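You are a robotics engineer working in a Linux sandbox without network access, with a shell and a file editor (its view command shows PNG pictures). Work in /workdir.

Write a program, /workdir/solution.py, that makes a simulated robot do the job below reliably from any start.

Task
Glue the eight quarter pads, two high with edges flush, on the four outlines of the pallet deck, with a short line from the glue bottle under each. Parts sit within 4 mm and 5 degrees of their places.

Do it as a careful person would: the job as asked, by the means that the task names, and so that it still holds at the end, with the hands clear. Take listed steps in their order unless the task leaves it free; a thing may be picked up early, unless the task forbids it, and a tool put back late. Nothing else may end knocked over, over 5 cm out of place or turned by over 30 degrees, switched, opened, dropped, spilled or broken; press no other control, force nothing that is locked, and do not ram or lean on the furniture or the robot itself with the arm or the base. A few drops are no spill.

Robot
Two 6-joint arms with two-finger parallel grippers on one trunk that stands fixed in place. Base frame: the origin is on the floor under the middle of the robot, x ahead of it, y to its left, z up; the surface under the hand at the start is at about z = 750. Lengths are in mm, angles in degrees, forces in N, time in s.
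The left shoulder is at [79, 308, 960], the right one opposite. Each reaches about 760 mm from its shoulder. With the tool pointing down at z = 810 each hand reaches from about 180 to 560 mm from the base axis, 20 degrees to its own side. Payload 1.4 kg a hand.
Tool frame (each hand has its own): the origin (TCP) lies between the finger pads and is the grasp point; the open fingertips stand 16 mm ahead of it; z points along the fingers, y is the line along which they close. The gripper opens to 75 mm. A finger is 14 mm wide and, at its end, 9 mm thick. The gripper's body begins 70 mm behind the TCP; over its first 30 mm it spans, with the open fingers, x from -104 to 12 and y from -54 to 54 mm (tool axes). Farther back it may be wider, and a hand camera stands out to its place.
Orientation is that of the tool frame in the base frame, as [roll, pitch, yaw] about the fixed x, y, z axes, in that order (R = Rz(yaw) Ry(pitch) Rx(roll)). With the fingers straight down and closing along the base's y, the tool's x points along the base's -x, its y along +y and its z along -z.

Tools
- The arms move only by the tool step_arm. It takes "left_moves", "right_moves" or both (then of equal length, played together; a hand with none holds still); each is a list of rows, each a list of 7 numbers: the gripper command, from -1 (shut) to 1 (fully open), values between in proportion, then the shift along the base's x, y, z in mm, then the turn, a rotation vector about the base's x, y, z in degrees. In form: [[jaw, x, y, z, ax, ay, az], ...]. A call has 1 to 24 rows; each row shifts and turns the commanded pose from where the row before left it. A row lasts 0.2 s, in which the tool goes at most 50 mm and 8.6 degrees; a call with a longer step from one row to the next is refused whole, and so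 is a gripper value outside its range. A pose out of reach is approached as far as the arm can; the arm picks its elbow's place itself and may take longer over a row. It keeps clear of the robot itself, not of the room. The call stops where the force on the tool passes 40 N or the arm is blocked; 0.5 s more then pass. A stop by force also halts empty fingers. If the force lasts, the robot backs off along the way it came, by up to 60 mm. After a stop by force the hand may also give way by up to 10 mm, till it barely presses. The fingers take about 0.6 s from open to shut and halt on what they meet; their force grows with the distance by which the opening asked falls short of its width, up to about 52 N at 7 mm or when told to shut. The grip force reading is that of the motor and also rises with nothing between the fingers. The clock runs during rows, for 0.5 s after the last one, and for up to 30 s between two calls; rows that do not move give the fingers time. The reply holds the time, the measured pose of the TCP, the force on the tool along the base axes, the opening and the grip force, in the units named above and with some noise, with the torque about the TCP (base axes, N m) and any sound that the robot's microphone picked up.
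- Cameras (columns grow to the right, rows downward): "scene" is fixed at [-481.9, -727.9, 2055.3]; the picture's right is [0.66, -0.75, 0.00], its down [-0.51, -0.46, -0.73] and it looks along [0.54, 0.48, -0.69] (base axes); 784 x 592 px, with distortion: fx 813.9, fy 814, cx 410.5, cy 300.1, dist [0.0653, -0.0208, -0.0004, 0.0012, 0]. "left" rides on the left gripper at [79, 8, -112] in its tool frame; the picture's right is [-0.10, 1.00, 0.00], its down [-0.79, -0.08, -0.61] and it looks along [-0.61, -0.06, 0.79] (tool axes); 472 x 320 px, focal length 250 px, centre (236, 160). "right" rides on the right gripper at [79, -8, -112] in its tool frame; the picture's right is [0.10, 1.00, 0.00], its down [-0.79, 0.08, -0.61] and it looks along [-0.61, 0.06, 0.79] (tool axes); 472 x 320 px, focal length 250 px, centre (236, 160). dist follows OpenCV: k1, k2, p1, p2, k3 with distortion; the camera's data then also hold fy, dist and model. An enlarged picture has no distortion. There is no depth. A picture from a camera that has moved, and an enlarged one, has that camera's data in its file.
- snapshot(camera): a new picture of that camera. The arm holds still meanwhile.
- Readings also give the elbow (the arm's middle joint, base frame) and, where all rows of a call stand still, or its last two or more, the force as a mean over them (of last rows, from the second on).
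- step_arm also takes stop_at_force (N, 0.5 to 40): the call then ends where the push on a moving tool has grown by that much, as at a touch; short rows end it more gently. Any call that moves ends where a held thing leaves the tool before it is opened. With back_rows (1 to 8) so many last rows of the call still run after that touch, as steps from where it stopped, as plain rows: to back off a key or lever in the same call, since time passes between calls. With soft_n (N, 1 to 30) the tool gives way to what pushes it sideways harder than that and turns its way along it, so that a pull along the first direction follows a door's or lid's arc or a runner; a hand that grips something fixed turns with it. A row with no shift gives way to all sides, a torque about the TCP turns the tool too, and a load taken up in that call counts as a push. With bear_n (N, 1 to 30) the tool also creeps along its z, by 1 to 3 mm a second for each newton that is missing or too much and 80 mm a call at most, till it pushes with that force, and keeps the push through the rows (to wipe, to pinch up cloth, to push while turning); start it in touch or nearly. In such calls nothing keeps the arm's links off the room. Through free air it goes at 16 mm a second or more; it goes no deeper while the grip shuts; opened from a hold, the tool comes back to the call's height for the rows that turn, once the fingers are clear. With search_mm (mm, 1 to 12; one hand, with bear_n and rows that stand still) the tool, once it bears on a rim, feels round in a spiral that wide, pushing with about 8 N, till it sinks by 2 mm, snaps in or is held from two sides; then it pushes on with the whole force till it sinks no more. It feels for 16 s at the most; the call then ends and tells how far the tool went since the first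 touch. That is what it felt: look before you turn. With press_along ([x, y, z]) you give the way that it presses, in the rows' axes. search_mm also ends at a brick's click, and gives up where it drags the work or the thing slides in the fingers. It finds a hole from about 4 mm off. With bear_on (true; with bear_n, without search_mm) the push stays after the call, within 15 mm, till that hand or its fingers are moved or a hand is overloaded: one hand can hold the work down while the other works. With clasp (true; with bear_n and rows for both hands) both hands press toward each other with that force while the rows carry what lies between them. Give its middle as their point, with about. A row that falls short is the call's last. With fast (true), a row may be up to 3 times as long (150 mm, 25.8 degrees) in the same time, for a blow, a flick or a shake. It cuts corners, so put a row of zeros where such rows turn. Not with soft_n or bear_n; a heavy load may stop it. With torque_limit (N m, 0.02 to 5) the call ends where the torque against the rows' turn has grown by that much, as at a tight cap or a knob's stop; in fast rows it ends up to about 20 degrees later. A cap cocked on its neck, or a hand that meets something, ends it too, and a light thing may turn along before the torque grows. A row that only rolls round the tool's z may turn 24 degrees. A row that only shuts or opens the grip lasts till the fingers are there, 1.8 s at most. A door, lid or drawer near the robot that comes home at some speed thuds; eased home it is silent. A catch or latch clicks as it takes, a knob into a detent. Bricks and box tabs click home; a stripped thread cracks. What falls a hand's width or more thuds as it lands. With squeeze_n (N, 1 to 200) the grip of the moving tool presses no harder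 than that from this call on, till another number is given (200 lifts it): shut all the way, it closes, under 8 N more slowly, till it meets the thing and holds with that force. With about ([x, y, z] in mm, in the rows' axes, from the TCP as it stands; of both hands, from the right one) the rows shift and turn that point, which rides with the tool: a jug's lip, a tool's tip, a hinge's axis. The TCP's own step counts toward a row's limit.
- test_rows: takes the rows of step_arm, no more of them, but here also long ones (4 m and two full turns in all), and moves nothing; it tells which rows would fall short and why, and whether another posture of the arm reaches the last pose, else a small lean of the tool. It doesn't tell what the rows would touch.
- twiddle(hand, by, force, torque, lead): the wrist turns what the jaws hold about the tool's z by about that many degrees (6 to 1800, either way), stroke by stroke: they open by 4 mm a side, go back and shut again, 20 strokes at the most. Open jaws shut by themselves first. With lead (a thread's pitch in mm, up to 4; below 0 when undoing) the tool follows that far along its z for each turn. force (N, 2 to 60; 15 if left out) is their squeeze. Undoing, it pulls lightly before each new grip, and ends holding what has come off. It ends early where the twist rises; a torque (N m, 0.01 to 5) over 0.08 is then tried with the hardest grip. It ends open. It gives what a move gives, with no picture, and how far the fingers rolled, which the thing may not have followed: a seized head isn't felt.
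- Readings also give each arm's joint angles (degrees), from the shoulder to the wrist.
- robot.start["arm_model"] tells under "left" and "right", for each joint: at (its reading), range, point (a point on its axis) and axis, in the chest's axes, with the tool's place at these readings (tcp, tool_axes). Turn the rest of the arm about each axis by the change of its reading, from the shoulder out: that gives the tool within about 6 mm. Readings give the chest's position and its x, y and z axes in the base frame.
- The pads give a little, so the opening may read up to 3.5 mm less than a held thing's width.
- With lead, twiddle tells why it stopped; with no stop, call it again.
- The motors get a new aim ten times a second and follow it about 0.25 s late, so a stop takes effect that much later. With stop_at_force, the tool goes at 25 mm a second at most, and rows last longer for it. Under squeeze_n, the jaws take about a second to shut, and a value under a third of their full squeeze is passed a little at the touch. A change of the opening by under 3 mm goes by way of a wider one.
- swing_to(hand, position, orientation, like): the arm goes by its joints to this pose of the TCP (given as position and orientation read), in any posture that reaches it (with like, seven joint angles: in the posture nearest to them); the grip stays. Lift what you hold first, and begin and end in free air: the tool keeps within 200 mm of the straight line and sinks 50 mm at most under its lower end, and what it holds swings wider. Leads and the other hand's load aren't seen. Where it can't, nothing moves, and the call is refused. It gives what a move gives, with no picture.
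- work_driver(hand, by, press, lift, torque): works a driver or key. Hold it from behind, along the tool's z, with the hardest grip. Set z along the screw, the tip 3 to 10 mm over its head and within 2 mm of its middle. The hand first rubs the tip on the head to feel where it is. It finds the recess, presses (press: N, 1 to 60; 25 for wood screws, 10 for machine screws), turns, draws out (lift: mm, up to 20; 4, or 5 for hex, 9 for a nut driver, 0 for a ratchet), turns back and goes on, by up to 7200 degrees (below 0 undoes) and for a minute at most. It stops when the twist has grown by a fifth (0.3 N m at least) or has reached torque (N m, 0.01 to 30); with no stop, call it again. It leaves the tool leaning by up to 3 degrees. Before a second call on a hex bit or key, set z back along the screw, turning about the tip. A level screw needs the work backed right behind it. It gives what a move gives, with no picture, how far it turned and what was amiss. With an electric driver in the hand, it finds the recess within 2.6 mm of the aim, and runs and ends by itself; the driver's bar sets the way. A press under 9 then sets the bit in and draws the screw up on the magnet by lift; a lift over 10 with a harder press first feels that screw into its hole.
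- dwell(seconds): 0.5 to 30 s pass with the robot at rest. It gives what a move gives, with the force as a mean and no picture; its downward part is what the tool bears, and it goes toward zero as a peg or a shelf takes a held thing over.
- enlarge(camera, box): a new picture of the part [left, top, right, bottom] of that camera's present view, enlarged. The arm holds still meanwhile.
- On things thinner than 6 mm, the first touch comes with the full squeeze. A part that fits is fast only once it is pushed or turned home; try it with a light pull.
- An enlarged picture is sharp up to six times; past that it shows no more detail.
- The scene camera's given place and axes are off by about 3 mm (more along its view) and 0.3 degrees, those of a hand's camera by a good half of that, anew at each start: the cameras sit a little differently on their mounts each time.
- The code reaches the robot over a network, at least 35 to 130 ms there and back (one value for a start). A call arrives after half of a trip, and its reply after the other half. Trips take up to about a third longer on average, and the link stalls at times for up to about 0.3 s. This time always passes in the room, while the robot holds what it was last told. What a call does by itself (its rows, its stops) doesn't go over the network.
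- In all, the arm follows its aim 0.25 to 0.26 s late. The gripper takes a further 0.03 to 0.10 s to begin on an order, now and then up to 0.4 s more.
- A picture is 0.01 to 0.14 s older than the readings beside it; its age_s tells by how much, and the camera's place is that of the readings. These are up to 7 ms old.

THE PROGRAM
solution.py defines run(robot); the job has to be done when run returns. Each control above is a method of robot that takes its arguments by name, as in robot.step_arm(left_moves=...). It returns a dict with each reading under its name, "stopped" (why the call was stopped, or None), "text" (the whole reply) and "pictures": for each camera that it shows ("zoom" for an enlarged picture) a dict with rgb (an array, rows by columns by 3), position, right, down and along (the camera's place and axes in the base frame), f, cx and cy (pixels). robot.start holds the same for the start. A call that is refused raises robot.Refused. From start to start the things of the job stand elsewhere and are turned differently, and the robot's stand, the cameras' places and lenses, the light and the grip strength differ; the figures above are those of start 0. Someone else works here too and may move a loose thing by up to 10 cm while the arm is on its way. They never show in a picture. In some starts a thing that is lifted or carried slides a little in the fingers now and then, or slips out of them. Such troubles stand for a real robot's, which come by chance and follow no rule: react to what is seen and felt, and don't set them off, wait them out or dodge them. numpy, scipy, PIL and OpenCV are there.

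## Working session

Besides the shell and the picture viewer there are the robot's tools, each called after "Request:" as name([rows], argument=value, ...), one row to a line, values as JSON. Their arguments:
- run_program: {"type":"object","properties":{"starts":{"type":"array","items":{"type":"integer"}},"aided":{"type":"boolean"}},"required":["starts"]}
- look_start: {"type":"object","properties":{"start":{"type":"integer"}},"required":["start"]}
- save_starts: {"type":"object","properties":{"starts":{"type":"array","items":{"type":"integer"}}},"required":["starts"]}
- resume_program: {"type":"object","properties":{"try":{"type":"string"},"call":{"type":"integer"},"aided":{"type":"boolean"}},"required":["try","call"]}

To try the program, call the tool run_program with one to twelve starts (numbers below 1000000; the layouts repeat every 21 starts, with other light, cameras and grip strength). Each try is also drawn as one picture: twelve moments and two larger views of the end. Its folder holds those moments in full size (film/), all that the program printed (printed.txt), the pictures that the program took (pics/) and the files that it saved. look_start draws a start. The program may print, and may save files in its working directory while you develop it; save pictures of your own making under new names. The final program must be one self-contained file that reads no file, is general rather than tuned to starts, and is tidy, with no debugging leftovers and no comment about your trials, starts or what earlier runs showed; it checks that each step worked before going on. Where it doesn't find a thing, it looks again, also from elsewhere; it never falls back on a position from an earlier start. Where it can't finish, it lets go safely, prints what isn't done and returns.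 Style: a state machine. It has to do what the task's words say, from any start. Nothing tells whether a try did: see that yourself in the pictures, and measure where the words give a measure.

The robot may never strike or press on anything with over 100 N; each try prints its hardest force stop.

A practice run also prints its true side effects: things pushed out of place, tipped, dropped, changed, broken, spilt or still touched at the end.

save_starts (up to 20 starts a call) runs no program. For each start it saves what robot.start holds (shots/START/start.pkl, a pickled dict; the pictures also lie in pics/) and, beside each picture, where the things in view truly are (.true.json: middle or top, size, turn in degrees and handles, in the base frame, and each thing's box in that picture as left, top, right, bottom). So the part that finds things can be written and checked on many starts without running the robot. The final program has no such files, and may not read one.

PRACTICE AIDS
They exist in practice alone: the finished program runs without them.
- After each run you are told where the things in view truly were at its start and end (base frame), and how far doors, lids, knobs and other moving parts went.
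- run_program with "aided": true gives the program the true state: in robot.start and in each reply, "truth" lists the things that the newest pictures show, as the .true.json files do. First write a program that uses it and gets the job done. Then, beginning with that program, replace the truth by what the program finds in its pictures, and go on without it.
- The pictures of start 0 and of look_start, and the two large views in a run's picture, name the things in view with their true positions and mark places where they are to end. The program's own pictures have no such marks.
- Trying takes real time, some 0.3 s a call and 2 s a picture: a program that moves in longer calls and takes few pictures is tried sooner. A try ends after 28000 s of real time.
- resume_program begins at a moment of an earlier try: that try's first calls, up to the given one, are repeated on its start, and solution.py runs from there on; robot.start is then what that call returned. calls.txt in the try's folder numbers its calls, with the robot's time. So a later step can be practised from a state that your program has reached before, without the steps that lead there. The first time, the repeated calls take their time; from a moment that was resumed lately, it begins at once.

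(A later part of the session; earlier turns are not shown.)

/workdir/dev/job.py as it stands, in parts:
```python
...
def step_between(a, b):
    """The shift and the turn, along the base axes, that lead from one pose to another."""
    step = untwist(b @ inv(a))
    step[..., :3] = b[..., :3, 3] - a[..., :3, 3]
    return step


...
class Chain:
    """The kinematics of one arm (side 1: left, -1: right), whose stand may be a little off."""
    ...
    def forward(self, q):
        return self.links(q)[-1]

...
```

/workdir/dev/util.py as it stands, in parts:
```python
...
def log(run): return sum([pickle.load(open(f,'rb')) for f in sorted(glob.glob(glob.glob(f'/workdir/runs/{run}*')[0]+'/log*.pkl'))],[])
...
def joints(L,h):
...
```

Request:
run_program(starts=[114,115,116,117,118,119,120,121,122,123,124,125])

```text
start 114: the program ran to its end; ended at 875 s after 482 calls; force stops 0; side effects: none; picture: runs/054_start114/film.png
truly, at the start (base frame, mm): quarter pad middle [374.0, 134.0, 765.0], turned 170.0 degrees; quarter pad middle [39.0, 506.0, 765.0], turned -167.0 degrees; quarter pad middle [493.0, 167.0, 765.0], turned -32.0 degrees; quarter pad middle [93.0, 613.0, 765.0], turned -58.0 degrees; quarter pad middle [528.0, 245.0, 765.0], turned -45.0 degrees; quarter pad middle [316.0, 593.0, 765.0], turned -61.0 degrees; quarter pad middle [564.0, 532.0, 765.0], turned 23.0 degrees; quarter pad middle [156.0, 717.0, 765.0], turned -41.0 degrees; pallet deck middle [279.0, 378.0, 765.0], turned -45.0 degrees; foam-tipped glue bottle middle [470.0, 442.0, 839.0], turned -45.0 degrees
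truly, at the end (base frame, mm): quarter pad middle [303.0, 505.0, 831.0], turned -51.0 degrees; quarter pad middle [322.0, 292.0, 792.0], turned 129.0 degrees; quarter pad middle [212.0, 427.0, 791.0], turned -51.0 degrees; quarter pad middle [306.0, 505.0, 801.0], turned -51.0 degrees; quarter pad middle [417.0, 369.0, 802.0], turned -51.0 degrees; quarter pad middle [321.0, 291.0, 822.0], turned 129.0 degrees; quarter pad middle [210.0, 427.0, 821.0], turned 129.0 degrees; quarter pad middle [416.0, 367.0, 832.0], turned 129.0 degrees; pallet deck middle [315.0, 400.0, 773.0], turned -51.0 degrees; leaflet middle [359.0, 812.0, 883.0], turned -36.0 degrees; corner post middle [39.0, 802.0, 821.0], turned -135.0 degrees; long wall middle [-77.0, 779.0, 808.0], turned -45.0 degrees; long wall middle [-100.0, 755.0, 808.0], turned -45.0 degrees; corner post middle [-4.0, 845.0, 821.0], turned 135.0 degrees; white divider middle [-124.0, 732.0, 800.0], turned -45.0 degrees; short wall middle [-147.0, 709.0, 808.0], turned -45.0 degrees
All eight pads are glued on.
cpu 57 time 875

start 115: the program ran to its end; ended at 1083 s after 586 calls; force stops 0; side effects: none; picture: runs/054_start115/film.png
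truly, at the start (base frame, mm): quarter pad middle [394.0, -283.0, 765.0], turned -179.0 degrees; quarter pad middle [382.0, 416.0, 765.0], turned 89.0 degrees; quarter pad middle [482.0, -171.0, 765.0], turned -178.0 degrees; quarter pad middle [475.0, 370.0, 765.0], turned -101.0 degrees; quarter pad middle [552.0, -271.0, 765.0], turned 1.0 degrees; quarter pad middle [656.0, 320.0, 765.0], turned -102.0 degrees; quarter pad middle [648.0, -140.0, 765.0], turned 175.0 degrees; quarter pad middle [673.0, 116.0, 765.0], turned -145.0 degrees; short wall middle [364.0, 605.0, 808.0], turned -90.0 degrees; short wall middle [397.0, 605.0, 808.0], turned -90.0 degrees; white divider middle [430.0, 605.0, 800.0], turned -90.0 degrees; long wall middle [463.0, 605.0, 808.0], turned -90.0 degrees; corner protector middle [495.0, -502.0, 830.0], turned 10.0 degrees; long wall middle [496.0, 605.0, 808.0], turned -90.0 degrees; corner post middle [595.0, 540.0, 821.0], turned 180.0 degrees; corner post middle [595.0, 600.0, 821.0], turned 90.0 degrees
truly, at the end (base frame, mm): quarter pad middle [404.0, -20.0, 788.0], turned -90.0 degrees; quarter pad middle [526.0, 159.0, 789.0], turned -90.0 degrees; quarter pad middle [405.0, -18.0, 819.0], turned -90.0 degrees; quarter pad middle [406.0, 157.0, 789.0], turned 90.0 degrees; quarter pad middle [527.0, -19.0, 788.0], turned 90.0 degrees; quarter pad middle [405.0, 157.0, 819.0], turned 90.0 degrees; quarter pad middle [527.0, 158.0, 819.0], turned 90.0 degrees; short wall middle [364.0, 605.0, 808.0], turned -90.0 degrees; short wall middle [397.0, 605.0, 808.0], turned -90.0 degrees; white divider middle [430.0, 605.0, 800.0], turned -90.0 degrees; long wall middle [463.0, 605.0, 808.0], turned -90.0 degrees;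 corner protector middle [495.0, -502.0, 830.0], turned 10.0 degrees; long wall middle [496.0, 605.0, 808.0], turned -90.0 degrees
All eight pads are glued on.
cpu 89 time 1083

start 116: the program ran to its end; ended at 821 s after 442 calls; force stops 0; side effects: none; picture: runs/054_start116/film.png
truly, at the start (base frame, mm): quarter pad middle [319.0, -272.0, 765.0], turned -99.0 degrees; quarter pad middle [329.0, 371.0, 765.0], turned 99.0 degrees; quarter pad middle [422.0, -178.0, 765.0], turned -89.0 degrees; quarter pad middle [420.0, 310.0, 765.0], turned -84.0 degrees; quarter pad middle [524.0, -165.0, 765.0], turned -93.0 degrees; quarter pad middle [603.0, 236.0, 765.0], turned -66.0 degrees; quarter pad middle [687.0, -168.0, 765.0], turned -95.0 degrees; quarter pad middle [572.0, 372.0, 765.0], turned -59.0 degrees; short wall middle [314.0, 605.0, 808.0], turned -90.0 degrees; short wall middle [347.0, 605.0, 808.0], turned -90.0 degrees; corner protector middle [445.0, -502.0, 830.0], turned 10.0 degrees; white divider middle [380.0, 605.0, 800.0], turned -90.0 degrees; long wall middle [413.0, 605.0, 808.0], turned -90.0 degrees; long wall middle [446.0, 605.0, 808.0], turned -90.0 degrees; corner post middle [545.0, 540.0, 821.0], turned 180.0 degrees; corner post middle [545.0, 600.0, 821.0], turned 90.0 degrees
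truly, at the end (base frame, mm): quarter pad middle [354.0, -17.0, 819.0], turned -90.0 degrees; quarter pad middle [354.0, 159.0, 788.0], turned 90.0 degrees; quarter pad middle [354.0, -18.0, 788.0], turned -90.0 degrees; quarter pad middle [479.0, 158.0, 789.0], turned -90.0 degrees; quarter pad middle [477.0, -18.0, 788.0], turned -90.0 degrees; quarter pad middle [479.0, 160.0, 820.0], turned -90.0 degrees; quarter pad middle [477.0, -17.0, 819.0], turned -90.0 degrees; quarter pad middle [354.0, 158.0, 818.0], turned 90.0 degrees; short wall middle [347.0, 605.0, 808.0], turned -90.0 degrees; white divider middle [380.0, 605.0, 800.0], turned -90.0 degrees; corner protector middle [445.0, -502.0, 830.0], turned 10.0 degrees; long wall middle [413.0, 605.0, 808.0], turned -90.0 degrees; long wall middle [446.0, 605.0, 808.0], turned -90.0 degrees; corner post middle [545.0, 540.0, 821.0], turned 180.0 degrees; corner post middle [545.0, 600.0, 821.0], turned 90.0 degrees; skew-cut single-ply offcut middle [572.0, -692.0, 925.0], turned 51.0 degrees
All eight pads are glued on.
cpu 72 time 821

start 117: the program ran to its end; ended at 973 s after 535 calls; force stops 0; side effects: none; picture: runs/054_start117/film.png
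truly, at the start (base frame, mm): quarter pad middle [402.0, -309.0, 765.0], turned 160.0 degrees; quarter pad middle [433.0, 403.0, 765.0], turned -75.0 degrees; quarter pad middle [389.0, -188.0, 765.0], turned 88.0 degrees; quarter pad middle [548.0, 300.0, 765.0], turned -40.0 degrees; quarter pad middle [577.0, -231.0, 765.0], turned -134.0 degrees; quarter pad middle [668.0, 345.0, 765.0], turned 107.0 degrees; quarter pad middle [759.0, -145.0, 765.0], turned -148.0 degrees; quarter pad middle [666.0, 95.0, 765.0], turned -73.0 degrees; short wall middle [364.0, 605.0, 808.0], turned -90.0 degrees; short wall middle [397.0, 605.0, 808.0], turned -90.0 degrees; white divider middle [430.0, 605.0, 800.0], turned -90.0 degrees; long wall middle [463.0, 605.0, 808.0], turned -90.0 degrees; long wall middle [496.0, 605.0, 808.0], turned -90.0 degrees; corner protector middle [495.0, -502.0, 830.0], turned 10.0 degrees; corner post middle [595.0, 540.0, 821.0], turned 180.0 degrees; corner post middle [595.0, 600.0, 821.0], turned 90.0 degrees
truly, at the end (base frame, mm): quarter pad middle [403.0, -19.0, 819.0], turned -89.0 degrees; quarter pad middle [527.0, 157.0, 788.0], turned 90.0 degrees; quarter pad middle [403.0, -20.0, 788.0], turned 90.0 degrees; quarter pad middle [404.0, 158.0, 788.0], turned -90.0 degrees; quarter pad middle [528.0, -19.0, 789.0], turned -90.0 degrees; quarter pad middle [404.0, 158.0, 818.0], turned -90.0 degrees; quarter pad middle [527.0, -17.0, 820.0], turned -90.0 degrees; quarter pad middle [527.0, 157.0, 819.0], turned 90.0 degrees; short wall middle [364.0, 605.0, 808.0], turned -90.0 degrees; short wall middle [397.0, 605.0, 808.0], turned -90.0 degrees; white divider middle [430.0, 605.0, 800.0], turned -90.0 degrees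; corner protector middle [495.0, -502.0, 830.0], turned 10.0 degrees; long wall middle [463.0, 605.0, 808.0], turned -90.0 degrees; long wall middle [496.0, 605.0, 808.0], turned -90.0 degrees
All eight pads are glued on.
cpu 87 time 973

start 118: the program ran to its end; ended at 888 s after 468 calls; force stops 0; side effects: none; picture: runs/054_start118/film.png
truly, at the start (base frame, mm): quarter pad middle [389.0, -256.0, 765.0], turned 164.0 degrees; quarter pad middle [323.0, 408.0, 765.0], turned 98.0 degrees; quarter pad middle [364.0, -111.0, 765.0], turned 63.0 degrees; quarter pad middle [411.0, 394.0, 765.0], turned -92.0 degrees; quarter pad middle [604.0, -227.0, 765.0], turned 29.0 degrees; quarter pad middle [493.0, 389.0, 765.0], turned -84.0 degrees; quarter pad middle [609.0, -66.0, 765.0], turned -87.0 degrees; quarter pad middle [508.0, 489.0, 765.0], turned 1.0 degrees; short wall middle [314.0, 655.0, 808.0], turned -90.0 degrees; short wall middle [347.0, 655.0, 808.0], turned -90.0 degrees; white divider middle [380.0, 655.0, 800.0], turned -90.0 degrees; long wall middle [413.0, 655.0, 808.0], turned -90.0 degrees; corner protector middle [445.0, -452.0, 830.0], turned 10.0 degrees; long wall middle [446.0, 655.0, 808.0], turned -90.0 degrees; corner post middle [545.0, 590.0, 821.0], turned 180.0 degrees; foam-tipped glue bottle middle [595.0, 30.0, 839.0], turned -90.0 degrees
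truly, at the end (base frame, mm): quarter pad middle [355.0, 34.0, 819.0], turned -90.0 degrees; quarter pad middle [477.0, 209.0, 789.0], turned -90.0 degrees; quarter pad middle [354.0, 33.0, 788.0], turned 90.0 degrees; quarter pad middle [355.0, 209.0, 788.0], turned 90.0 degrees; quarter pad middle [478.0, 33.0, 788.0], turned 90.0 degrees; quarter pad middle [354.0, 210.0, 818.0], turned 90.0 degrees; quarter pad middle [477.0, 209.0, 819.0], turned -90.0 degrees; quarter pad middle [477.0, 33.0, 819.0], turned -90.0 degrees; short wall middle [314.0, 655.0, 808.0], turned -90.0 degrees; short wall middle [347.0, 655.0, 808.0], turned -90.0 degrees; corner protector middle [445.0, -452.0, 830.0], turned 10.0 degrees; white divider middle [380.0, 655.0, 800.0], turned -90.0 degrees; long wall middle [413.0, 655.0, 808.0], turned -90.0 degrees; long wall middle [446.0, 655.0, 808.0], turned -90.0 degrees; skew-cut single-ply offcut middle [572.0, -642.0, 925.0], turned 51.0 degrees; corner post middle [545.0, 590.0, 821.0], turned 180.0 degrees
take_bottle: the bottle doesn't sit right in the fingers
return_bottle: the right hand doesn't get to its place
All eight pads are glued on.
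cpu 71 time 888

start 119: the program ran to its end; ended at 852 s after 464 calls; force stops 0; side effects: none; picture: runs/054_start119/film.png
truly, at the start (base frame, mm): quarter pad middle [323.0, -153.0, 765.0], turned -108.0 degrees; quarter pad middle [331.0, 416.0, 765.0], turned 67.0 degrees; quarter pad middle [448.0, -265.0, 765.0], turned 111.0 degrees; quarter pad middle [352.0, 291.0, 765.0], turned -39.0 degrees; quarter pad middle [643.0, -300.0, 765.0], turned 150.0 degrees; quarter pad middle [457.0, 436.0, 765.0], turned -138.0 degrees; quarter pad middle [606.0, -184.0, 765.0], turned 36.0 degrees; quarter pad middle [637.0, 361.0, 765.0], turned -53.0 degrees; short wall middle [314.0, 605.0, 808.0], turned -90.0 degrees; short wall middle [347.0, 605.0, 808.0], turned -90.0 degrees; white divider middle [380.0, 605.0, 800.0], turned -90.0 degrees; long wall middle [413.0, 605.0, 808.0], turned -90.0 degrees; long wall middle [446.0, 605.0, 808.0], turned -90.0 degrees; corner protector middle [445.0, -502.0, 830.0], turned 10.0 degrees; corner post middle [545.0, 540.0, 821.0], turned 180.0 degrees; corner post middle [545.0, 600.0, 821.0], turned 90.0 degrees
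truly, at the end (base frame, mm): quarter pad middle [478.0, 158.0, 788.0], turned -90.0 degrees; quarter pad middle [478.0, 159.0, 818.0], turned -90.0 degrees; quarter pad middle [353.0, -18.0, 788.0], turned -90.0 degrees; quarter pad middle [354.0, 159.0, 788.0], turned -90.0 degrees; quarter pad middle [477.0, -16.0, 788.0], turned -90.0 degrees; quarter pad middle [478.0, -15.0, 818.0], turned 90.0 degrees; quarter pad middle [354.0, -17.0, 819.0], turned 90.0 degrees; quarter pad middle [354.0, 159.0, 818.0], turned -90.0 degrees; short wall middle [314.0, 605.0, 808.0], turned -90.0 degrees; short wall middle [347.0, 605.0, 808.0], turned -90.0 degrees; white divider middle [380.0, 605.0, 800.0], turned -90.0 degrees; corner protector middle [445.0, -502.0, 830.0], turned 10.0 degrees; long wall middle [413.0, 605.0, 808.0], turned -90.0 degrees; long wall middle [446.0, 605.0, 808.0], turned -90.0 degrees; corner post middle [545.0, 540.0, 821.0], turned 180.0 degrees; corner post middle [545.0, 600.0, 821.0], turned 90.0 degrees
All eight pads are glued on.
cpu 69 time 852

start 120: the program ran to its end; ended at 1025 s after 590 calls; force stops 0; side effects: none; picture: runs/054_start120/film.png
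truly, at the start (base frame, mm): quarter pad middle [315.0, -100.0, 765.0], turned -73.0 degrees; quarter pad middle [332.0, 525.0, 765.0], turned -94.0 degrees; quarter pad middle [404.0, -106.0, 765.0], turned -83.0 degrees; quarter pad middle [602.0, 599.0, 765.0], turned -87.0 degrees; quarter pad middle [489.0, -144.0, 765.0], turned -95.0 degrees; quarter pad middle [495.0, 486.0, 765.0], turned -9.0 degrees; quarter pad middle [650.0, -89.0, 765.0], turned 124.0 degrees; quarter pad middle [644.0, 388.0, 765.0], turned -116.0 degrees; corner protector middle [445.0, -352.0, 830.0], turned 10.0 degrees; pallet deck middle [415.0, 220.0, 765.0], turned -90.0 degrees; short wall middle [314.0, 755.0, 808.0], turned -90.0 degrees; short wall middle [347.0, 755.0, 808.0], turned -90.0 degrees; white divider middle [380.0, 755.0, 800.0], turned -90.0 degrees; long wall middle [413.0, 755.0, 808.0], turned -90.0 degrees; long wall middle [446.0, 755.0, 808.0], turned -90.0 degrees; corner post middle [545.0, 690.0, 821.0], turned 180.0 degrees
truly, at the end (base frame, mm): quarter pad middle [479.0, 307.0, 788.0], turned 90.0 degrees; quarter pad middle [354.0, 307.0, 789.0], turned -90.0 degrees; quarter pad middle [475.0, 130.0, 788.0], turned -90.0 degrees; quarter pad middle [477.0, 131.0, 819.0], turned 90.0 degrees; quarter pad middle [355.0, 132.0, 820.0], turned 90.0 degrees; quarter pad middle [354.0, 131.0, 789.0], turned -90.0 degrees; quarter pad middle [355.0, 307.0, 819.0], turned -90.0 degrees; quarter pad middle [478.0, 307.0, 818.0], turned 90.0 degrees; short wall middle [314.0, 755.0, 808.0], turned -90.0 degrees; corner protector middle [445.0, -352.0, 830.0], turned 10.0 degrees; short wall middle [347.0, 755.0, 808.0], turned -90.0 degrees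; white divider middle [380.0, 755.0, 800.0], turned -90.0 degrees; long wall middle [413.0, 755.0, 808.0], turned -90.0 degrees; skew-cut single-ply offcut middle [572.0, -542.0, 925.0], turned 51.0 degrees; long wall middle [446.0, 755.0, 808.0], turned -90.0 degrees
All eight pads are glued on.
cpu 93 time 1025

start 121: the program ran to its end; ended at 880 s after 496 calls; force stops 0; side effects: none; picture: runs/054_start121/film.png
truly, at the start (base frame, mm): quarter pad middle [353.0, -215.0, 765.0], turned -91.0 degrees; quarter pad middle [366.0, 278.0, 765.0], turned -2.0 degrees; quarter pad middle [421.0, -339.0, 765.0], turned 91.0 degrees; quarter pad middle [461.0, 376.0, 765.0], turned -88.0 degrees; quarter pad middle [498.0, -217.0, 765.0], turned 81.0 degrees; quarter pad middle [587.0, 333.0, 765.0], turned 114.0 degrees; quarter pad middle [643.0, -226.0, 765.0], turned -108.0 degrees; quarter pad middle [629.0, 195.0, 765.0], turned -84.0 degrees; short wall middle [364.0, 555.0, 808.0], turned -90.0 degrees; short wall middle [397.0, 555.0, 808.0], turned -90.0 degrees; white divider middle [430.0, 555.0, 800.0], turned -90.0 degrees; long wall middle [463.0, 555.0, 808.0], turned -90.0 degrees; long wall middle [496.0, 555.0, 808.0], turned -90.0 degrees; corner protector middle [495.0, -552.0, 830.0], turned 10.0 degrees; corner post middle [595.0, 490.0, 821.0], turned 180.0 degrees; corner post middle [595.0, 550.0, 821.0], turned 90.0 degrees
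truly, at the end (base frame, mm): quarter pad middle [528.0, -68.0, 789.0], turned -90.0 degrees; quarter pad middle [405.0, 108.0, 789.0], turned -90.0 degrees; quarter pad middle [527.0, -68.0, 820.0], turned -90.0 degrees; quarter pad middle [527.0, 107.0, 789.0], turned 90.0 degrees; quarter pad middle [403.0, -70.0, 788.0], turned 90.0 degrees; quarter pad middle [527.0, 107.0, 820.0], turned 90.0 degrees; quarter pad middle [405.0, -70.0, 819.0], turned 90.0 degrees; quarter pad middle [405.0, 107.0, 819.0], turned -90.0 degrees; short wall middle [364.0, 555.0, 808.0], turned -90.0 degrees; short wall middle [397.0, 555.0, 808.0], turned -90.0 degrees; white divider middle [430.0, 555.0, 800.0], turned -90.0 degrees; long wall middle [463.0, 555.0, 808.0], turned -90.0 degrees; corner protector middle [495.0, -552.0, 830.0], turned 10.0 degrees; long wall middle [496.0, 555.0, 808.0], turned -90.0 degrees
All eight pads are glued on.
cpu 66 time 880

start 122: the program ran to its end; ended at 1057 s after 575 calls; force stops 0; side effects: none; picture: runs/054_start122/film.png
truly, at the start (base frame, mm): quarter pad middle [481.0, -167.0, 765.0], turned 11.0 degrees; quarter pad middle [351.0, 396.0, 765.0], turned 174.0 degrees; quarter pad middle [729.0, 87.0, 765.0], turned 25.0 degrees; quarter pad middle [362.0, 524.0, 765.0], turned -128.0 degrees; quarter pad middle [342.0, -93.0, 765.0], turned 26.0 degrees; quarter pad middle [587.0, 322.0, 765.0], turned -74.0 degrees; quarter pad middle [595.0, -189.0, 765.0], turned 88.0 degrees; quarter pad middle [530.0, 495.0, 765.0], turned -170.0 degrees; short wall middle [314.0, 705.0, 808.0], turned -90.0 degrees; short wall middle [347.0, 705.0, 808.0], turned -90.0 degrees; white divider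 middle [380.0, 705.0, 800.0], turned -90.0 degrees; long wall middle [413.0, 705.0, 808.0], turned -90.0 degrees; long wall middle [446.0, 705.0, 808.0], turned -90.0 degrees; corner protector middle [445.0, -402.0, 830.0], turned 10.0 degrees; corner post middle [545.0, 640.0, 821.0], turned 180.0 degrees; pallet deck middle [415.0, 170.0, 765.0], turned -90.0 degrees
truly, at the end (base frame, mm): quarter pad middle [353.0, 82.0, 789.0], turned 90.0 degrees; quarter pad middle [355.0, 260.0, 788.0], turned 90.0 degrees; quarter pad middle [478.0, 259.0, 819.0], turned 90.0 degrees; quarter pad middle [478.0, 83.0, 788.0], turned 90.0 degrees; quarter pad middle [355.0, 260.0, 819.0], turned 90.0 degrees; quarter pad middle [478.0, 259.0, 788.0], turned -90.0 degrees; quarter pad middle [478.0, 84.0, 818.0], turned 91.0 degrees; quarter pad middle [355.0, 82.0, 819.0], turned 90.0 degrees; short wall middle [314.0, 705.0, 808.0], turned -90.0 degrees; short wall middle [347.0, 705.0, 808.0], turned -90.0 degrees; corner protector middle [445.0, -402.0, 830.0], turned 10.0 degrees; white divider middle [380.0, 705.0, 800.0], turned -90.0 degrees; long wall middle [413.0, 705.0, 808.0], turned -90.0 degrees; long wall middle [446.0, 705.0, 808.0], turned -90.0 degrees; skew-cut single-ply offcut middle [572.0, -592.0, 925.0], turned 51.0 degrees; corner post middle [545.0, 640.0, 821.0], turned 180.0 degrees
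All eight pads are glued on.
cpu 87 time 1057

start 123: the program ran to its end; ended at 990 s after 533 calls; force stops 0; side effects: none; picture: runs/054_start123/film.png
truly, at the start (base frame, mm): quarter pad middle [312.0, -137.0, 765.0], turned -106.0 degrees; quarter pad middle [321.0, 442.0, 765.0], turned -88.0 degrees; quarter pad middle [426.0, -181.0, 765.0], turned -88.0 degrees; quarter pad middle [410.0, 347.0, 765.0], turned -80.0 degrees; quarter pad middle [504.0, -161.0, 765.0], turned -85.0 degrees; quarter pad middle [654.0, 143.0, 765.0], turned 121.0 degrees; quarter pad middle [724.0, -8.0, 765.0], turned -96.0 degrees; quarter pad middle [524.0, 458.0, 765.0], turned 9.0 degrees; short wall middle [314.0, 655.0, 808.0], turned -90.0 degrees; short wall middle [347.0, 655.0, 808.0], turned -90.0 degrees; white divider middle [380.0, 655.0, 800.0], turned -90.0 degrees; long wall middle [413.0, 655.0, 808.0], turned -90.0 degrees; long wall middle [446.0, 655.0, 808.0], turned -90.0 degrees; corner protector middle [445.0, -452.0, 830.0], turned 10.0 degrees; corner post middle [545.0, 590.0, 821.0], turned 180.0 degrees; foam-tipped glue bottle middle [595.0, 30.0, 839.0], turned -90.0 degrees
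truly, at the end (base frame, mm): quarter pad middle [354.0, 32.0, 789.0], turned -90.0 degrees; quarter pad middle [354.0, 208.0, 818.0], turned 90.0 degrees; quarter pad middle [354.0, 33.0, 819.0], turned -90.0 degrees; quarter pad middle [353.0, 209.0, 788.0], turned 90.0 degrees; quarter pad middle [477.0, 33.0, 788.0], turned -90.0 degrees; quarter pad middle [477.0, 207.0, 819.0], turned -90.0 degrees; quarter pad middle [478.0, 32.0, 819.0], turned -90.0 degrees; quarter pad middle [478.0, 207.0, 788.0], turned -90.0 degrees; short wall middle [347.0, 655.0, 808.0], turned -90.0 degrees; corner protector middle [445.0, -452.0, 830.0], turned 10.0 degrees; white divider middle [380.0, 655.0, 800.0], turned -90.0 degrees; long wall middle [413.0, 655.0, 808.0], turned -90.0 degrees; long wall middle [446.0, 655.0, 808.0], turned -90.0 degrees; skew-cut single-ply offcut middle [572.0, -642.0, 925.0], turned 51.0 degrees
All eight pads are glued on.
cpu 79 time 990

start 124: the program ran to its end; ended at 840 s after 439 calls; force stops 0; side effects: none; picture: runs/054_start124/film.png
truly, at the start (base frame, mm): quarter pad middle [321.0, -128.0, 765.0], turned 124.0 degrees; quarter pad middle [327.0, 440.0, 765.0], turned -78.0 degrees; quarter pad middle [455.0, -162.0, 765.0], turned 26.0 degrees; quarter pad middle [417.0, 443.0, 765.0], turned -91.0 degrees; quarter pad middle [656.0, -252.0, 765.0], turned -126.0 degrees; quarter pad middle [555.0, 392.0, 765.0], turned -76.0 degrees; quarter pad middle [631.0, -102.0, 765.0], turned -126.0 degrees; quarter pad middle [603.0, 243.0, 765.0], turned -97.0 degrees; short wall middle [314.0, 655.0, 808.0], turned -90.0 degrees; short wall middle [347.0, 655.0, 808.0], turned -90.0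 degrees; corner protector middle [445.0, -452.0, 830.0], turned 10.0 degrees; white divider middle [380.0, 655.0, 800.0], turned -90.0 degrees; long wall middle [413.0, 655.0, 808.0], turned -90.0 degrees; long wall middle [446.0, 655.0, 808.0], turned -90.0 degrees; corner post middle [545.0, 590.0, 821.0], turned 180.0 degrees; pallet deck middle [415.0, 120.0, 765.0], turned -90.0 degrees
truly, at the end (base frame, mm): quarter pad middle [354.0, 33.0, 789.0], turned -89.0 degrees; quarter pad middle [354.0, 210.0, 788.0], turned -90.0 degrees; quarter pad middle [353.0, 33.0, 819.0], turned 90.0 degrees; quarter pad middle [478.0, 32.0, 788.0], turned 90.0 degrees; quarter pad middle [478.0, 33.0, 818.0], turned -90.0 degrees; quarter pad middle [477.0, 209.0, 789.0], turned 90.0 degrees; quarter pad middle [477.0, 210.0, 820.0], turned -90.0 degrees; quarter pad middle [354.0, 210.0, 818.0], turned 90.0 degrees; short wall middle [314.0, 655.0, 808.0], turned -90.0 degrees; short wall middle [347.0, 655.0, 808.0], turned -90.0 degrees; white divider middle [380.0, 655.0, 800.0], turned -90.0 degrees; corner protector middle [445.0, -452.0, 830.0], turned 10.0 degrees; long wall middle [413.0, 655.0, 808.0], turned -90.0 degrees; long wall middle [446.0, 655.0, 808.0], turned -90.0 degrees; corner post middle [545.0, 590.0, 821.0], turned 180.0 degrees; skew-cut single-ply offcut middle [572.0, -642.0, 925.0], turned 51.0 degrees
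All eight pads are glued on.
cpu 74 time 840

start 125: the program ran to its end; ended at 781 s after 427 calls; force stops 0; side effects: none; picture: runs/054_start125/film.png
truly, at the start (base frame, mm): quarter pad middle [339.0, -94.0, 765.0], turned -92.0 degrees; quarter pad middle [312.0, 532.0, 765.0], turned 152.0 degrees; quarter pad middle [420.0, -105.0, 765.0], turned -95.0 degrees; quarter pad middle [332.0, 405.0, 765.0], turned -90.0 degrees; quarter pad middle [514.0, -92.0, 765.0], turned -105.0 degrees; quarter pad middle [594.0, 214.0, 765.0], turned 90.0 degrees; quarter pad middle [713.0, -81.0, 765.0], turned -136.0 degrees; quarter pad middle [495.0, 466.0, 765.0], turned 169.0 degrees; corner protector middle [445.0, -402.0, 830.0], turned 10.0 degrees; short wall middle [314.0, 705.0, 808.0], turned -90.0 degrees; short wall middle [347.0, 705.0, 808.0], turned -90.0 degrees; white divider middle [380.0, 705.0, 800.0], turned -90.0 degrees; long wall middle [413.0, 705.0, 808.0], turned -90.0 degrees; long wall middle [446.0, 705.0, 808.0], turned -90.0 degrees; corner post middle [545.0, 640.0, 821.0], turned 180.0 degrees; pallet deck middle [415.0, 170.0, 765.0], turned -90.0 degrees
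truly, at the end (base frame, mm): quarter pad middle [478.0, 258.0, 788.0], turned -90.0 degrees; quarter pad middle [355.0, 259.0, 818.0], turned 90.0 degrees; quarter pad middle [354.0, 83.0, 789.0], turned -90.0 degrees; quarter pad middle [355.0, 259.0, 788.0], turned 90.0 degrees; quarter pad middle [355.0, 82.0, 819.0], turned -90.0 degrees; quarter pad middle [477.0, 258.0, 818.0], turned 90.0 degrees; quarter pad middle [478.0, 83.0, 819.0], turned 90.0 degrees; quarter pad middle [479.0, 83.0, 788.0], turned 90.0 degrees; short wall middle [314.0, 705.0, 808.0], turned -90.0 degrees; short wall middle [347.0, 705.0, 808.0], turned -90.0 degrees; corner protector middle [445.0, -402.0, 830.0], turned 10.0 degrees; white divider middle [380.0, 705.0, 800.0], turned -90.0 degrees; long wall middle [413.0, 705.0, 808.0], turned -90.0 degrees; long wall middle [446.0, 705.0, 808.0], turned -90.0 degrees; skew-cut single-ply offcut middle [572.0, -592.0, 925.0], turned 51.0 degrees; corner post middle [545.0, 640.0, 821.0], turned 180.0 degrees
All eight pads are glued on.
cpu 71 time 781
```

```bash
cd /workdir/dev; cp -r ../src ../tmp/src_054; cat >> ends.txt <<'EOF'
054_start114 303 505 831 322 292 792 212 427 791 306 505 801 417 369 802 321 291 822 210 427 821 416 367 832
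054_start115 404 -20 788 526 159 789 405 -18 819 406 157 789 527 -19 788 405 157 819 527 158 819 527 -19 819
054_start116 354 -17 819 354 159 788 354 -18 788 479 158 789 477 -18 788 479 160 820 477 -17 819 354 158 818
054_start117 403 -19 819 527 157 788 403 -20 788 404 158 788 528 -19 789 404 158 818 527 -17 820 527 157 819
054_start118 355 34 819 477 209 789 354 33 788 355 209 788 478 33 788 354 210 818 477 209 819 477 33 819
054_start119 478 158 788 478 159 818 353 -18 788 354 159 788 477 -16 788 478 -15 818 354 -17 819 354 159 818
054_start120 479 307 788 354 307 789 475 130 788 477 131 819 355 132 820 354 131 789 355 307 819 478 307 818
054_start121 528 -68 789 405 108 789 527 -68 820 527 107 789 403 -70 788 527 107 820 405 -70 819 405 107 819
054_start122 353 82 789 355 260 788 478 259 819 478 83 788 355 260 819 478 259 788 478 84 818 355 82 819
054_start123 354 32 789 354 208 818 354 33 819 353 209 788 477 33 788 477 207 819 478 32 819 478 207 788
054_start124 354 33 789 354 210 788 353 33 819 478 32 788 478 33 818 477 209 789 477 210 820 354 210 818
054_start125 478 258 788 355 259 818 354 83 789 355 259 788 355 82 819 477 258 818 478 83 819 479 83 788
EOF
timeout 300 python t66.py 054; grep -n -B12 -A22 "trouble" ../runs/054_start118/trace.txt | cut -c1-170 | head -80; grep -c "== lower_pad" ../runs/054*/trace.txt; grep -h "SLID\|RESYNC\|settle miss\|short" ../runs/054*/trace.txt | head -30
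```

```text
0 flat 34 meas-true rms [0.6  0.34] true rms [0.74 0.8 ]
0 20 8 meas-true rms [0.45 0.32] true rms [0.72 1.18]
0 steep 4 meas-true rms [0.56 0.26] true rms [0.57 0.58]
0 neg 1 meas-true rms [0.4  0.39] true rms [0.05 0.66]
1 flat 35 meas-true rms [0.49 0.45] true rms [0.73 0.71]
1 20 3 meas-true rms [0.43 0.32] true rms [0.76 0.48]
1 steep 7 meas-true rms [0.72 0.43] true rms [0.95 1.12]
1 neg 3 meas-true rms [0.14 0.45] true rms [1.19 0.51]
back-20 [('-10/-20', 0, [-1.3, -0.1])]
start119 (1, 1) 35/0 meas-true [ 1.2 -0.6] true [-2.1  1.1]
start115 (0, 0) -10/0 meas-true [1.1 0.1] true [-1.7 -1.1]
start117 (1, 1) -20/0 meas-true [0.2 0.1] true [-2.  0.]
start115 (2, 0) 0/0 meas-true [ 0.5 -0.4] true [0.6 1.9]
start120 (0, 0) 20/12 meas-true [ 0.5 -0.6] true [-0.2  1.9]
start116 (0, 1) 28/0 meas-true [ 1.2 -0.6] true [-1.3  1.4]
start123 (0, 0) 20/0 meas-true [-0.5 -0.1] true [1.1 1.5]
start123 (1, 1) 28/0 meas-true [-0.3 -0.5] true [0.1 1.8]
start120 (3, 1) 0/0 meas-true [-0.6 -0.5] true [-0.7  1.6]
start122 (3, 0) 10/12 meas-true [-0.8  0.5] true [ 1.  -1.5]
start121 (3, 0) 0/0 meas-true [-1.1  0.3] true [ 1.4 -1.1]
start121 (3, 1) 0/0 meas-true [-1.5 -0.3] true [1.4 0.9]
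start114 (0, 1) 0/0 meas-true [0.9 0.3] true [-1.6 -0.4]
start124 (1, 0) 10/0 meas-true [ 0.1 -0.3] true [0.8 1.4]
130- 676.9 #357 == bring_pad left
131- 684.7 #360   sight [-1.7  0.8  1.4 -0.2 -0.   0.2] 97 109 err [ 2.36 -0.25 45.32  0.25 -0.05 -0.02]
132- 687.2 #362   sight [-1.7  0.5  1.4 -0.2 -0.   0.1] 96 112 err [ 1.5   3.45  8.37  1.44 -0.57 -0.15]
133- 688.8 #363 == lower_pad left
134- 690.9 #366   sight [-1.3  0.2  1.5 -0.3 -0.   0.1] 87 89 err [ 0.63  2.26  4.06  0.85 -0.16 -0.12]
135- 695.8 #371   sight [-1.2  0.4  1.5 -0.3 -0.   0. ] 85 89 err [-0.66 -0.1  -1.66 -0.24  0.32 -0.09]
136- 695.8 #371 == fix_pad left
137- 709.9 #376 laid 2 [-0.66 -0.1  45.    0.    0.   -0.09]
138- 709.9 #376 == check_pad left
139- 709.9 #377   sight [-1.9  0.2  0.8 -0.2  0.1 -0. ] 143 167 err 
140- 709.9 #377 == take_bottle right
141- 731.7 #387   hand [ -8.81  -0.65  -1.55   0.07 -11.55  -0.27] 40.4 (19, 20)
142: 731.7 #387 !! trouble the bottle doesn't sit right in the fingers
143- 731.7 #387 == recover right
144- 734.7 #389 == return_bottle right
145- 736.9 #391   hand [ -9.14  -0.67  -2.96  -0.13 -15.83  -0.06] 40.4 (17, 17)
146- 741.9 #394   settle miss [21.4 14.2 18.8]
147: 741.9 #394 !! trouble the right hand doesn't get to its place
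148- 741.9 #394 == recover right
149- 744.6 #396 == return_bottle right
150- 746.8 #398   hand [-5.16  0.17 -2.68 -0.11 -4.05 -0.09] 40.4 (16, 16)
151- 760.9 #406   hand [-4.34  0.29 -1.79  0.09  1.04 -0.34] 40.4 (19, 20)
152- 764.6 #409 == inspect_glue right
153- 764.6 #409 == take_bottle left
154- 782.0 #416   hand [ 0.23  0.24 -1.88  0.11  0.8   0.08] 40.9 (29, 29)
155- 782.0 #416 == draw_lines left
156- 785.3 #418   hand [-0.21 -0.09 -1.75  0.21 -0.27 -0.04] 40.9 (25, 29)
157- 798.6 #423 == return_bottle left
158- 801.7 #425   hand [ 0.32  0.22 -1.94  0.11  0.94  0.08] 40.9 (29, 29)
159- 814.3 #434   hand [-0.78 -0.13 -1.65  0.27 -1.81 -0.12] 40.9 (24, 29)
160- 818.4 #437 == inspect_glue left
161- 821.3 #439   sight [-0.5  0.7  1.2 -0.1 -0.3  0. ] 206 209 err 
162- 821.3 #439   glue 62 592
163- 821.3 #439 == pick right [ 382. -263.] t10 b-0 r0 y-0 -> 3 6
164- 838.0 #447 == gauge_pad right
165- 838.0 #448   hand [-1.81  0.2   0.35 -0.    0.12  0.12] 52.2 (83, 92)
166- 838.0 #448 == bring_pad right
167- 843.1 #450   sight [ 0.1  0.1  0.2 -0.  -0.   0.1] 74 93 err [-0.43  0.16 45.93 -0.08 -0.21 -0.21]
168- 845.4 #452   sight [ 0.4  0.   0.2 -0.   0.   0.1] 56 77 err [ 3.92 -1.49  7.66 -0.97 -0.99  0.01]
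169- 847.9 #454 == lower_pad right
../runs/054_start114/trace.txt:8
../runs/054_start115/trace.txt:9
../runs/054_start116/trace.txt:8
../runs/054_start117/trace.txt:9
../runs/054_start118/trace.txt:8
../runs/054_start119/trace.txt:8
../runs/054_start120/trace.txt:9
../runs/054_start121/trace.txt:8
../runs/054_start122/trace.txt:8
../runs/054_start123/trace.txt:9
../runs/054_start124/trace.txt:8
../runs/054_start125/trace.txt:8
  98.1 #35   RESYNC [-0.2 -1.1  2.4 -1.9 -0.3 -0.2] [ 0.1  0.1 -0.2  0.2  0.2  0.1]
 610.1 #319   RESYNC [-0.4  0.6 -1.   1.3  0.   0. ] [ 0.4  0.4 -1.1  1.3  0.4 -0. ]
 833.3 #440   RESYNC [ 0.   2.3 -3.9  1.7 -0.4  0.4] [ 0.5 -1.   0.4 -0.1  0.3  0.1]
 871.5 #467   RESYNC [-1.3  1.2 -2.8  3.9 -0.  -1.8] [ 0.4 -1.6  1.6 -1.6 -0.   0.1]
 926.5 #500   RESYNC [-0.9  1.9  0.3 -2.7 -1.3  0.3] [ 0.4 -1.6  1.6 -1.6  0.1  0.1]
 953.4 #513   RESYNC [-0.6 -0.3  2.  -1.6 -1.4  0.1] [ 1.1 -1.6  0.2  0.3  1.3 -0.1]
 969.6 #525   RESYNC [ 1.  -0.1 -2.5  2.1  0.2  1. ] [ 1.1 -1.6  0.5 -0.3  1.4 -0.1]
 727.3 #393   SLID [ 0.07  0.08 -2.9   0.   -0.18 -0.03]
 741.9 #394   settle miss [21.4 14.2 18.8]
 383.6 #208   RESYNC [ 0.5  1.4 -2.1  1.2  0.7  0.5] [-0.2 -0.2  0.1 -0.1 -0.  -0.2]
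 523.0 #292   RESYNC [ 0.2 -1.6  2.8 -1.8  0.  -0.1] [-0.8  0.2 -0.2  0.  -0.7 -0.6]
 529.2 #298   settle miss [5.2 0.4 5.8]
 539.4 #304   RESYNC [ 0.1  0.  -0.9  0.7  0.8 -0.1] [-0.9  1.3 -1.6  1.6 -0.9 -0.6]
 603.0 #330   RESYNC [ 0.2  0.2 -1.4  1.  -0.3  0.2] [-0.7  1.4 -0.9  0.6 -0.6 -0.2]
 616.8 #338   RESYNC [ 0.5  3.  -2.2 -0.4  0.9 -0.1] [-0.6  0.4  0.2 -0.  -0.5  0. ]
 631.1 #346   RESYNC [ 0.5 -0.8  2.5 -2.3  0.1  0.9] [-1.  -0.3  0.1  1.  -0.5 -0.6]
 636.6 #349   RESYNC [ 0.1 -0.5  2.9 -2.5 -0.7  0. ] [-0.9 -0.7 -0.4  1.1 -0.6 -0.4]
 675.3 #371   RESYNC [-0.2  0.9 -1.8  2.  -0.7  0. ] [-0.9 -0.6 -0.7  0.9 -0.1 -0.8]
 701.0 #388   RESYNC [-0.5  0.6 -1.7  1.2 -0.6 -0.2] [-0.7 -1.6  0.1  1.6  0.6 -1. ]
 751.5 #413   RESYNC [ 1.1 -1.1  1.1  0.2  0.8  0.9] [-0.8 -1.4 -0.3  1.6  0.5 -1.3]
 785.4 #434   RESYNC [-0.4 -0.3  0.4 -0.2 -0.5 -0.6] [-0.7 -0.6 -0.7  1.2  1.  -1.4]
 846.2 #479   RESYNC [ 0.   5.  -8.5  7.  -1.  -0.4] [-0.7 -1.6  0.4 -0.7  0.5 -1.2]
 862.8 #491   RESYNC [-0.4 -1.9  2.  -0.5 -0.2 -0.2] [-0.8 -1.6  1.5 -1.4  0.5 -1.1]
 893.5 #513   RESYNC [-0.6  3.2 -2.9  1.5 -3.  -0.8] [-0.6 -1.4  0.8 -1.2  0.6 -0.9]
 907.9 #518   RESYNC [-0.  -1.1  3.1 -1.4 -0.6  0. ] [-0.7 -1.6  0.5 -1.   0.6 -1.1]
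 921.3 #527   RESYNC [ 0.6  2.6 -4.1  5.8  2.8  0.7] [-0.9 -1.6  0.  -1.2  0.2 -1.4]
 953.7 #551   RESYNC [-0.2 -2.4  5.  -2.9  0.4 -0.3] [-1.  -1.6  0.  -1.3 -0.1 -1.4]
 973.5 #564   RESYNC [-0.7  4.3 -7.   8.  -1.4 -0.5] [-0.8 -1.6 -0.1 -1.3 -0.3 -1.3]
1008.5 #588   RESYNC [ 5.   1.  -1.3  1.5  3.1  4.6] [-0.4 -1.2 -0.4 -1.5  0.1 -0.8]
 650.2 #356   RESYNC [ 0.   0.7 -2.2  1.5 -0.5  0.1] [ 0.1  0.2  0.  -0.2  0.2 -0. ]
```

View /workdir/runs/054_start115/film.png

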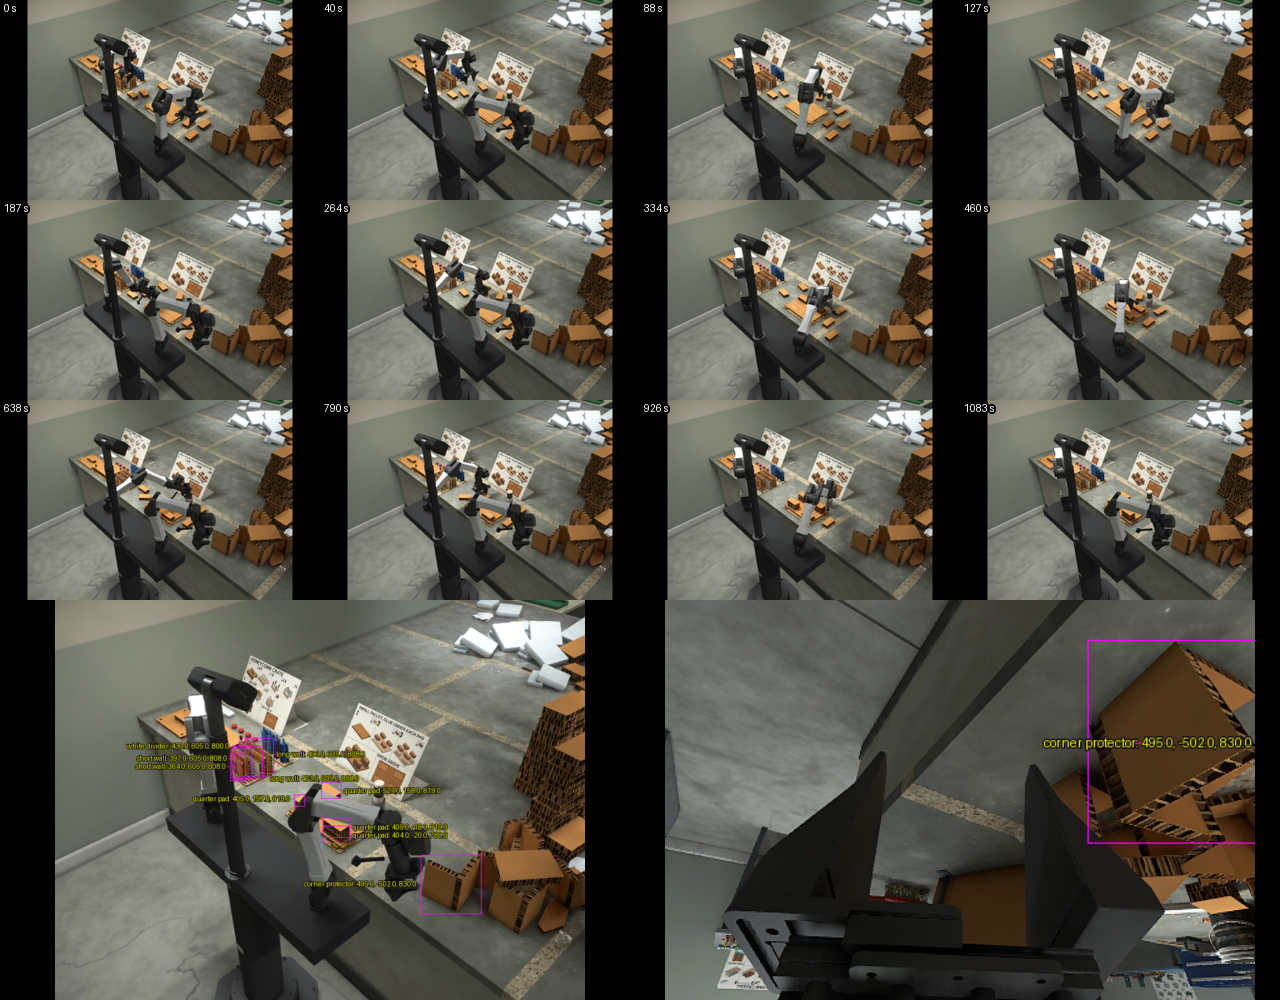

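```bash
cd /workdir/dev; sed -i '/054_start115/d' ends.txt; grep -c RESYNC ../runs/05[234]*/trace.txt | tr '\n' ' '; cat > t67.py <<'EOF'
from util import *
run,h,lo,hi=sys.argv[1],sys.argv[2],int(sys.argv[3]),int(sys.argv[4])
L=log(run);c=Chain(1 if h=='left' else -1)
for i,A,q,r in joints(L,h):
    if lo<=i<=hi:
        d=step_between(c.forward(q),c.forward(A[-1]))
        print(i,len(A),'q',q.round(0),'aim-read',(A[-1]-q).round(1),'mm',d.round(1),r['text'][r['text'].find('reach')-30:][:100].replace('\n',' ') if 'reach' in r['text'] else '')
EOF
grep -n "==\|RESYNC\|settle" ../runs/054_start120/trace.txt | awk '$2>470 || $1~/:/' | sed -n 38,75p | cut -c1-130
```

```text
../runs/052_start102/trace.txt:2 ../runs/052_start103/trace.txt:0 ../runs/052_start104/trace.txt:0 ../runs/052_start105/trace.txt:0 ../runs/052_start106/trace.txt:0 ../runs/052_start107/trace.txt:0 ../runs/052_start108/trace.txt:0 ../runs/052_start109/trace.txt:0 ../runs/052_start110/trace.txt:5 ../runs/052_start111/trace.txt:0 ../runs/052_start112/trace.txt:0 ../runs/052_start113/trace.txt:0 ../runs/053_start1008/trace.txt:0 ../runs/053_start1010/trace.txt:0 ../runs/053_start1011/trace.txt:0 ../runs/053_start1012/trace.txt:2 ../runs/053_start1015/trace.txt:0 ../runs/053_start1017/trace.txt:0 ../runs/053_start1018/trace.txt:0 ../runs/053_start1019/trace.txt:0 ../runs/053_start1025/trace.txt:0 ../runs/053_start1026/trace.txt:0 ../runs/054_start114/trace.txt:0 ../runs/054_start115/trace.txt:7 ../runs/054_start116/trace.txt:0 ../runs/054_start117/trace.txt:0 ../runs/054_start118/trace.txt:0 ../runs/054_start119/trace.txt:0 ../runs/054_start120/trace.txt:19 ../runs/054_start121/trace.txt:3 ../runs/054_start122/trace.txt:6 ../runs/054_start123/trace.txt:0 ../runs/054_start124/trace.txt:0 ../runs/054_start125/trace.txt:0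 89: 480.1 #271 == check_pad left
91: 480.1 #272 == pick right [ 494. -145.] t-0 b-0 r0 y-0 -> [346. -57.] 26
92: 503.6 #283 == set_down right
93: 513.3 #290 == pick left [648. 385.] t36 b24 r-9 y-0 -> [423. 468.] 57
94: 523.0 #292   RESYNC [ 0.2 -1.6  2.8 -1.8  0.  -0.1] [-0.8  0.2 -0.2  0.  -0.7 -0.6]
95: 529.2 #298   settle miss [5.2 0.4 5.8]
96: 535.8 #303 == set_down left
97: 539.4 #304   RESYNC [ 0.1  0.  -0.9  0.7  0.8 -0.1] [-0.9  1.3 -1.6  1.6 -0.9 -0.6]
98: 546.0 #310 == pull right [654. -91.] 0.0 [-94. -34.   0.] 90.0 -25
101: 591.1 #327 == pick left [ 589. -116.] t47 b24 r0 y-0 -> [348. 568.] 76
102: 603.0 #330   RESYNC [ 0.2  0.2 -1.4  1.  -0.3  0.2] [-0.7  1.4 -0.9  0.6 -0.6 -0.2]
103: 610.1 #336 == set_down left
104: 616.8 #338   RESYNC [ 0.5  3.  -2.2 -0.4  0.9 -0.1] [-0.6  0.4  0.2 -0.  -0.5  0. ]
105: 624.4 #345 == pull left [608. 596.] 0.0 [-94. -34.   0.] 90.0 -13
106: 631.1 #346   RESYNC [ 0.5 -0.8  2.5 -2.3  0.1  0.9] [-1.  -0.3  0.1  1.  -0.5 -0.6]
107: 636.6 #349   RESYNC [ 0.1 -0.5  2.9 -2.5 -0.7  0. ] [-0.9 -0.7 -0.4  1.1 -0.6 -0.4]
110: 656.8 #361 == pick left [547. 573.] t42 b12 r0 y-0 -> [548. 492.] 53
111: 669.1 #369 == set_down left
112: 675.3 #371   RESYNC [-0.2  0.9 -1.8  2.  -0.7  0. ] [-0.9 -0.6 -0.7  0.9 -0.1 -0.8]
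113: 682.9 #378 == take_bottle left
115: 698.2 #387 == draw_lines left
116: 701.0 #388   RESYNC [-0.5  0.6 -1.7  1.2 -0.6 -0.2] [-0.7 -1.6  0.1  1.6  0.6 -1. ]
120: 751.5 #413   RESYNC [ 1.1 -1.1  1.1  0.2  0.8  0.9] [-0.8 -1.4 -0.3  1.6  0.5 -1.3]
122: 767.0 #421 == return_bottle left
125: 780.7 #431 == inspect_glue left
128: 785.4 #434   RESYNC [-0.4 -0.3  0.4 -0.2 -0.5 -0.6] [-0.7 -0.6 -0.7  1.2  1.  -1.4]
135: 789.9 #439 == pick left [421. 468.] t-0 b-0 r0 y-0 -> 0 3
136: 803.8 #450 == gauge_pad left
138: 803.8 #451 == bring_pad left
141: 813.1 #457 == lower_pad left
144: 818.8 #464 == lower_pad left
147: 824.6 #471 == fix_pad left
149: 837.9 #476 == check_pad left
151: 837.9 #477 == pick left [548. 492.] t-10 b-0 r0 y-0 -> 1 15
152: 846.2 #479   RESYNC [ 0.   5.  -8.5  7.  -1.  -0.4] [-0.7 -1.6  0.4 -0.7  0.5 -1.2]
153: 858.8 #489 == gauge_pad left
155: 858.8 #490 == bring_pad left
156: 862.8 #491   RESYNC [-0.4 -1.9  2.  -0.5 -0.2 -0.2] [-0.8 -1.6  1.5 -1.4  0.5 -1.1]
```

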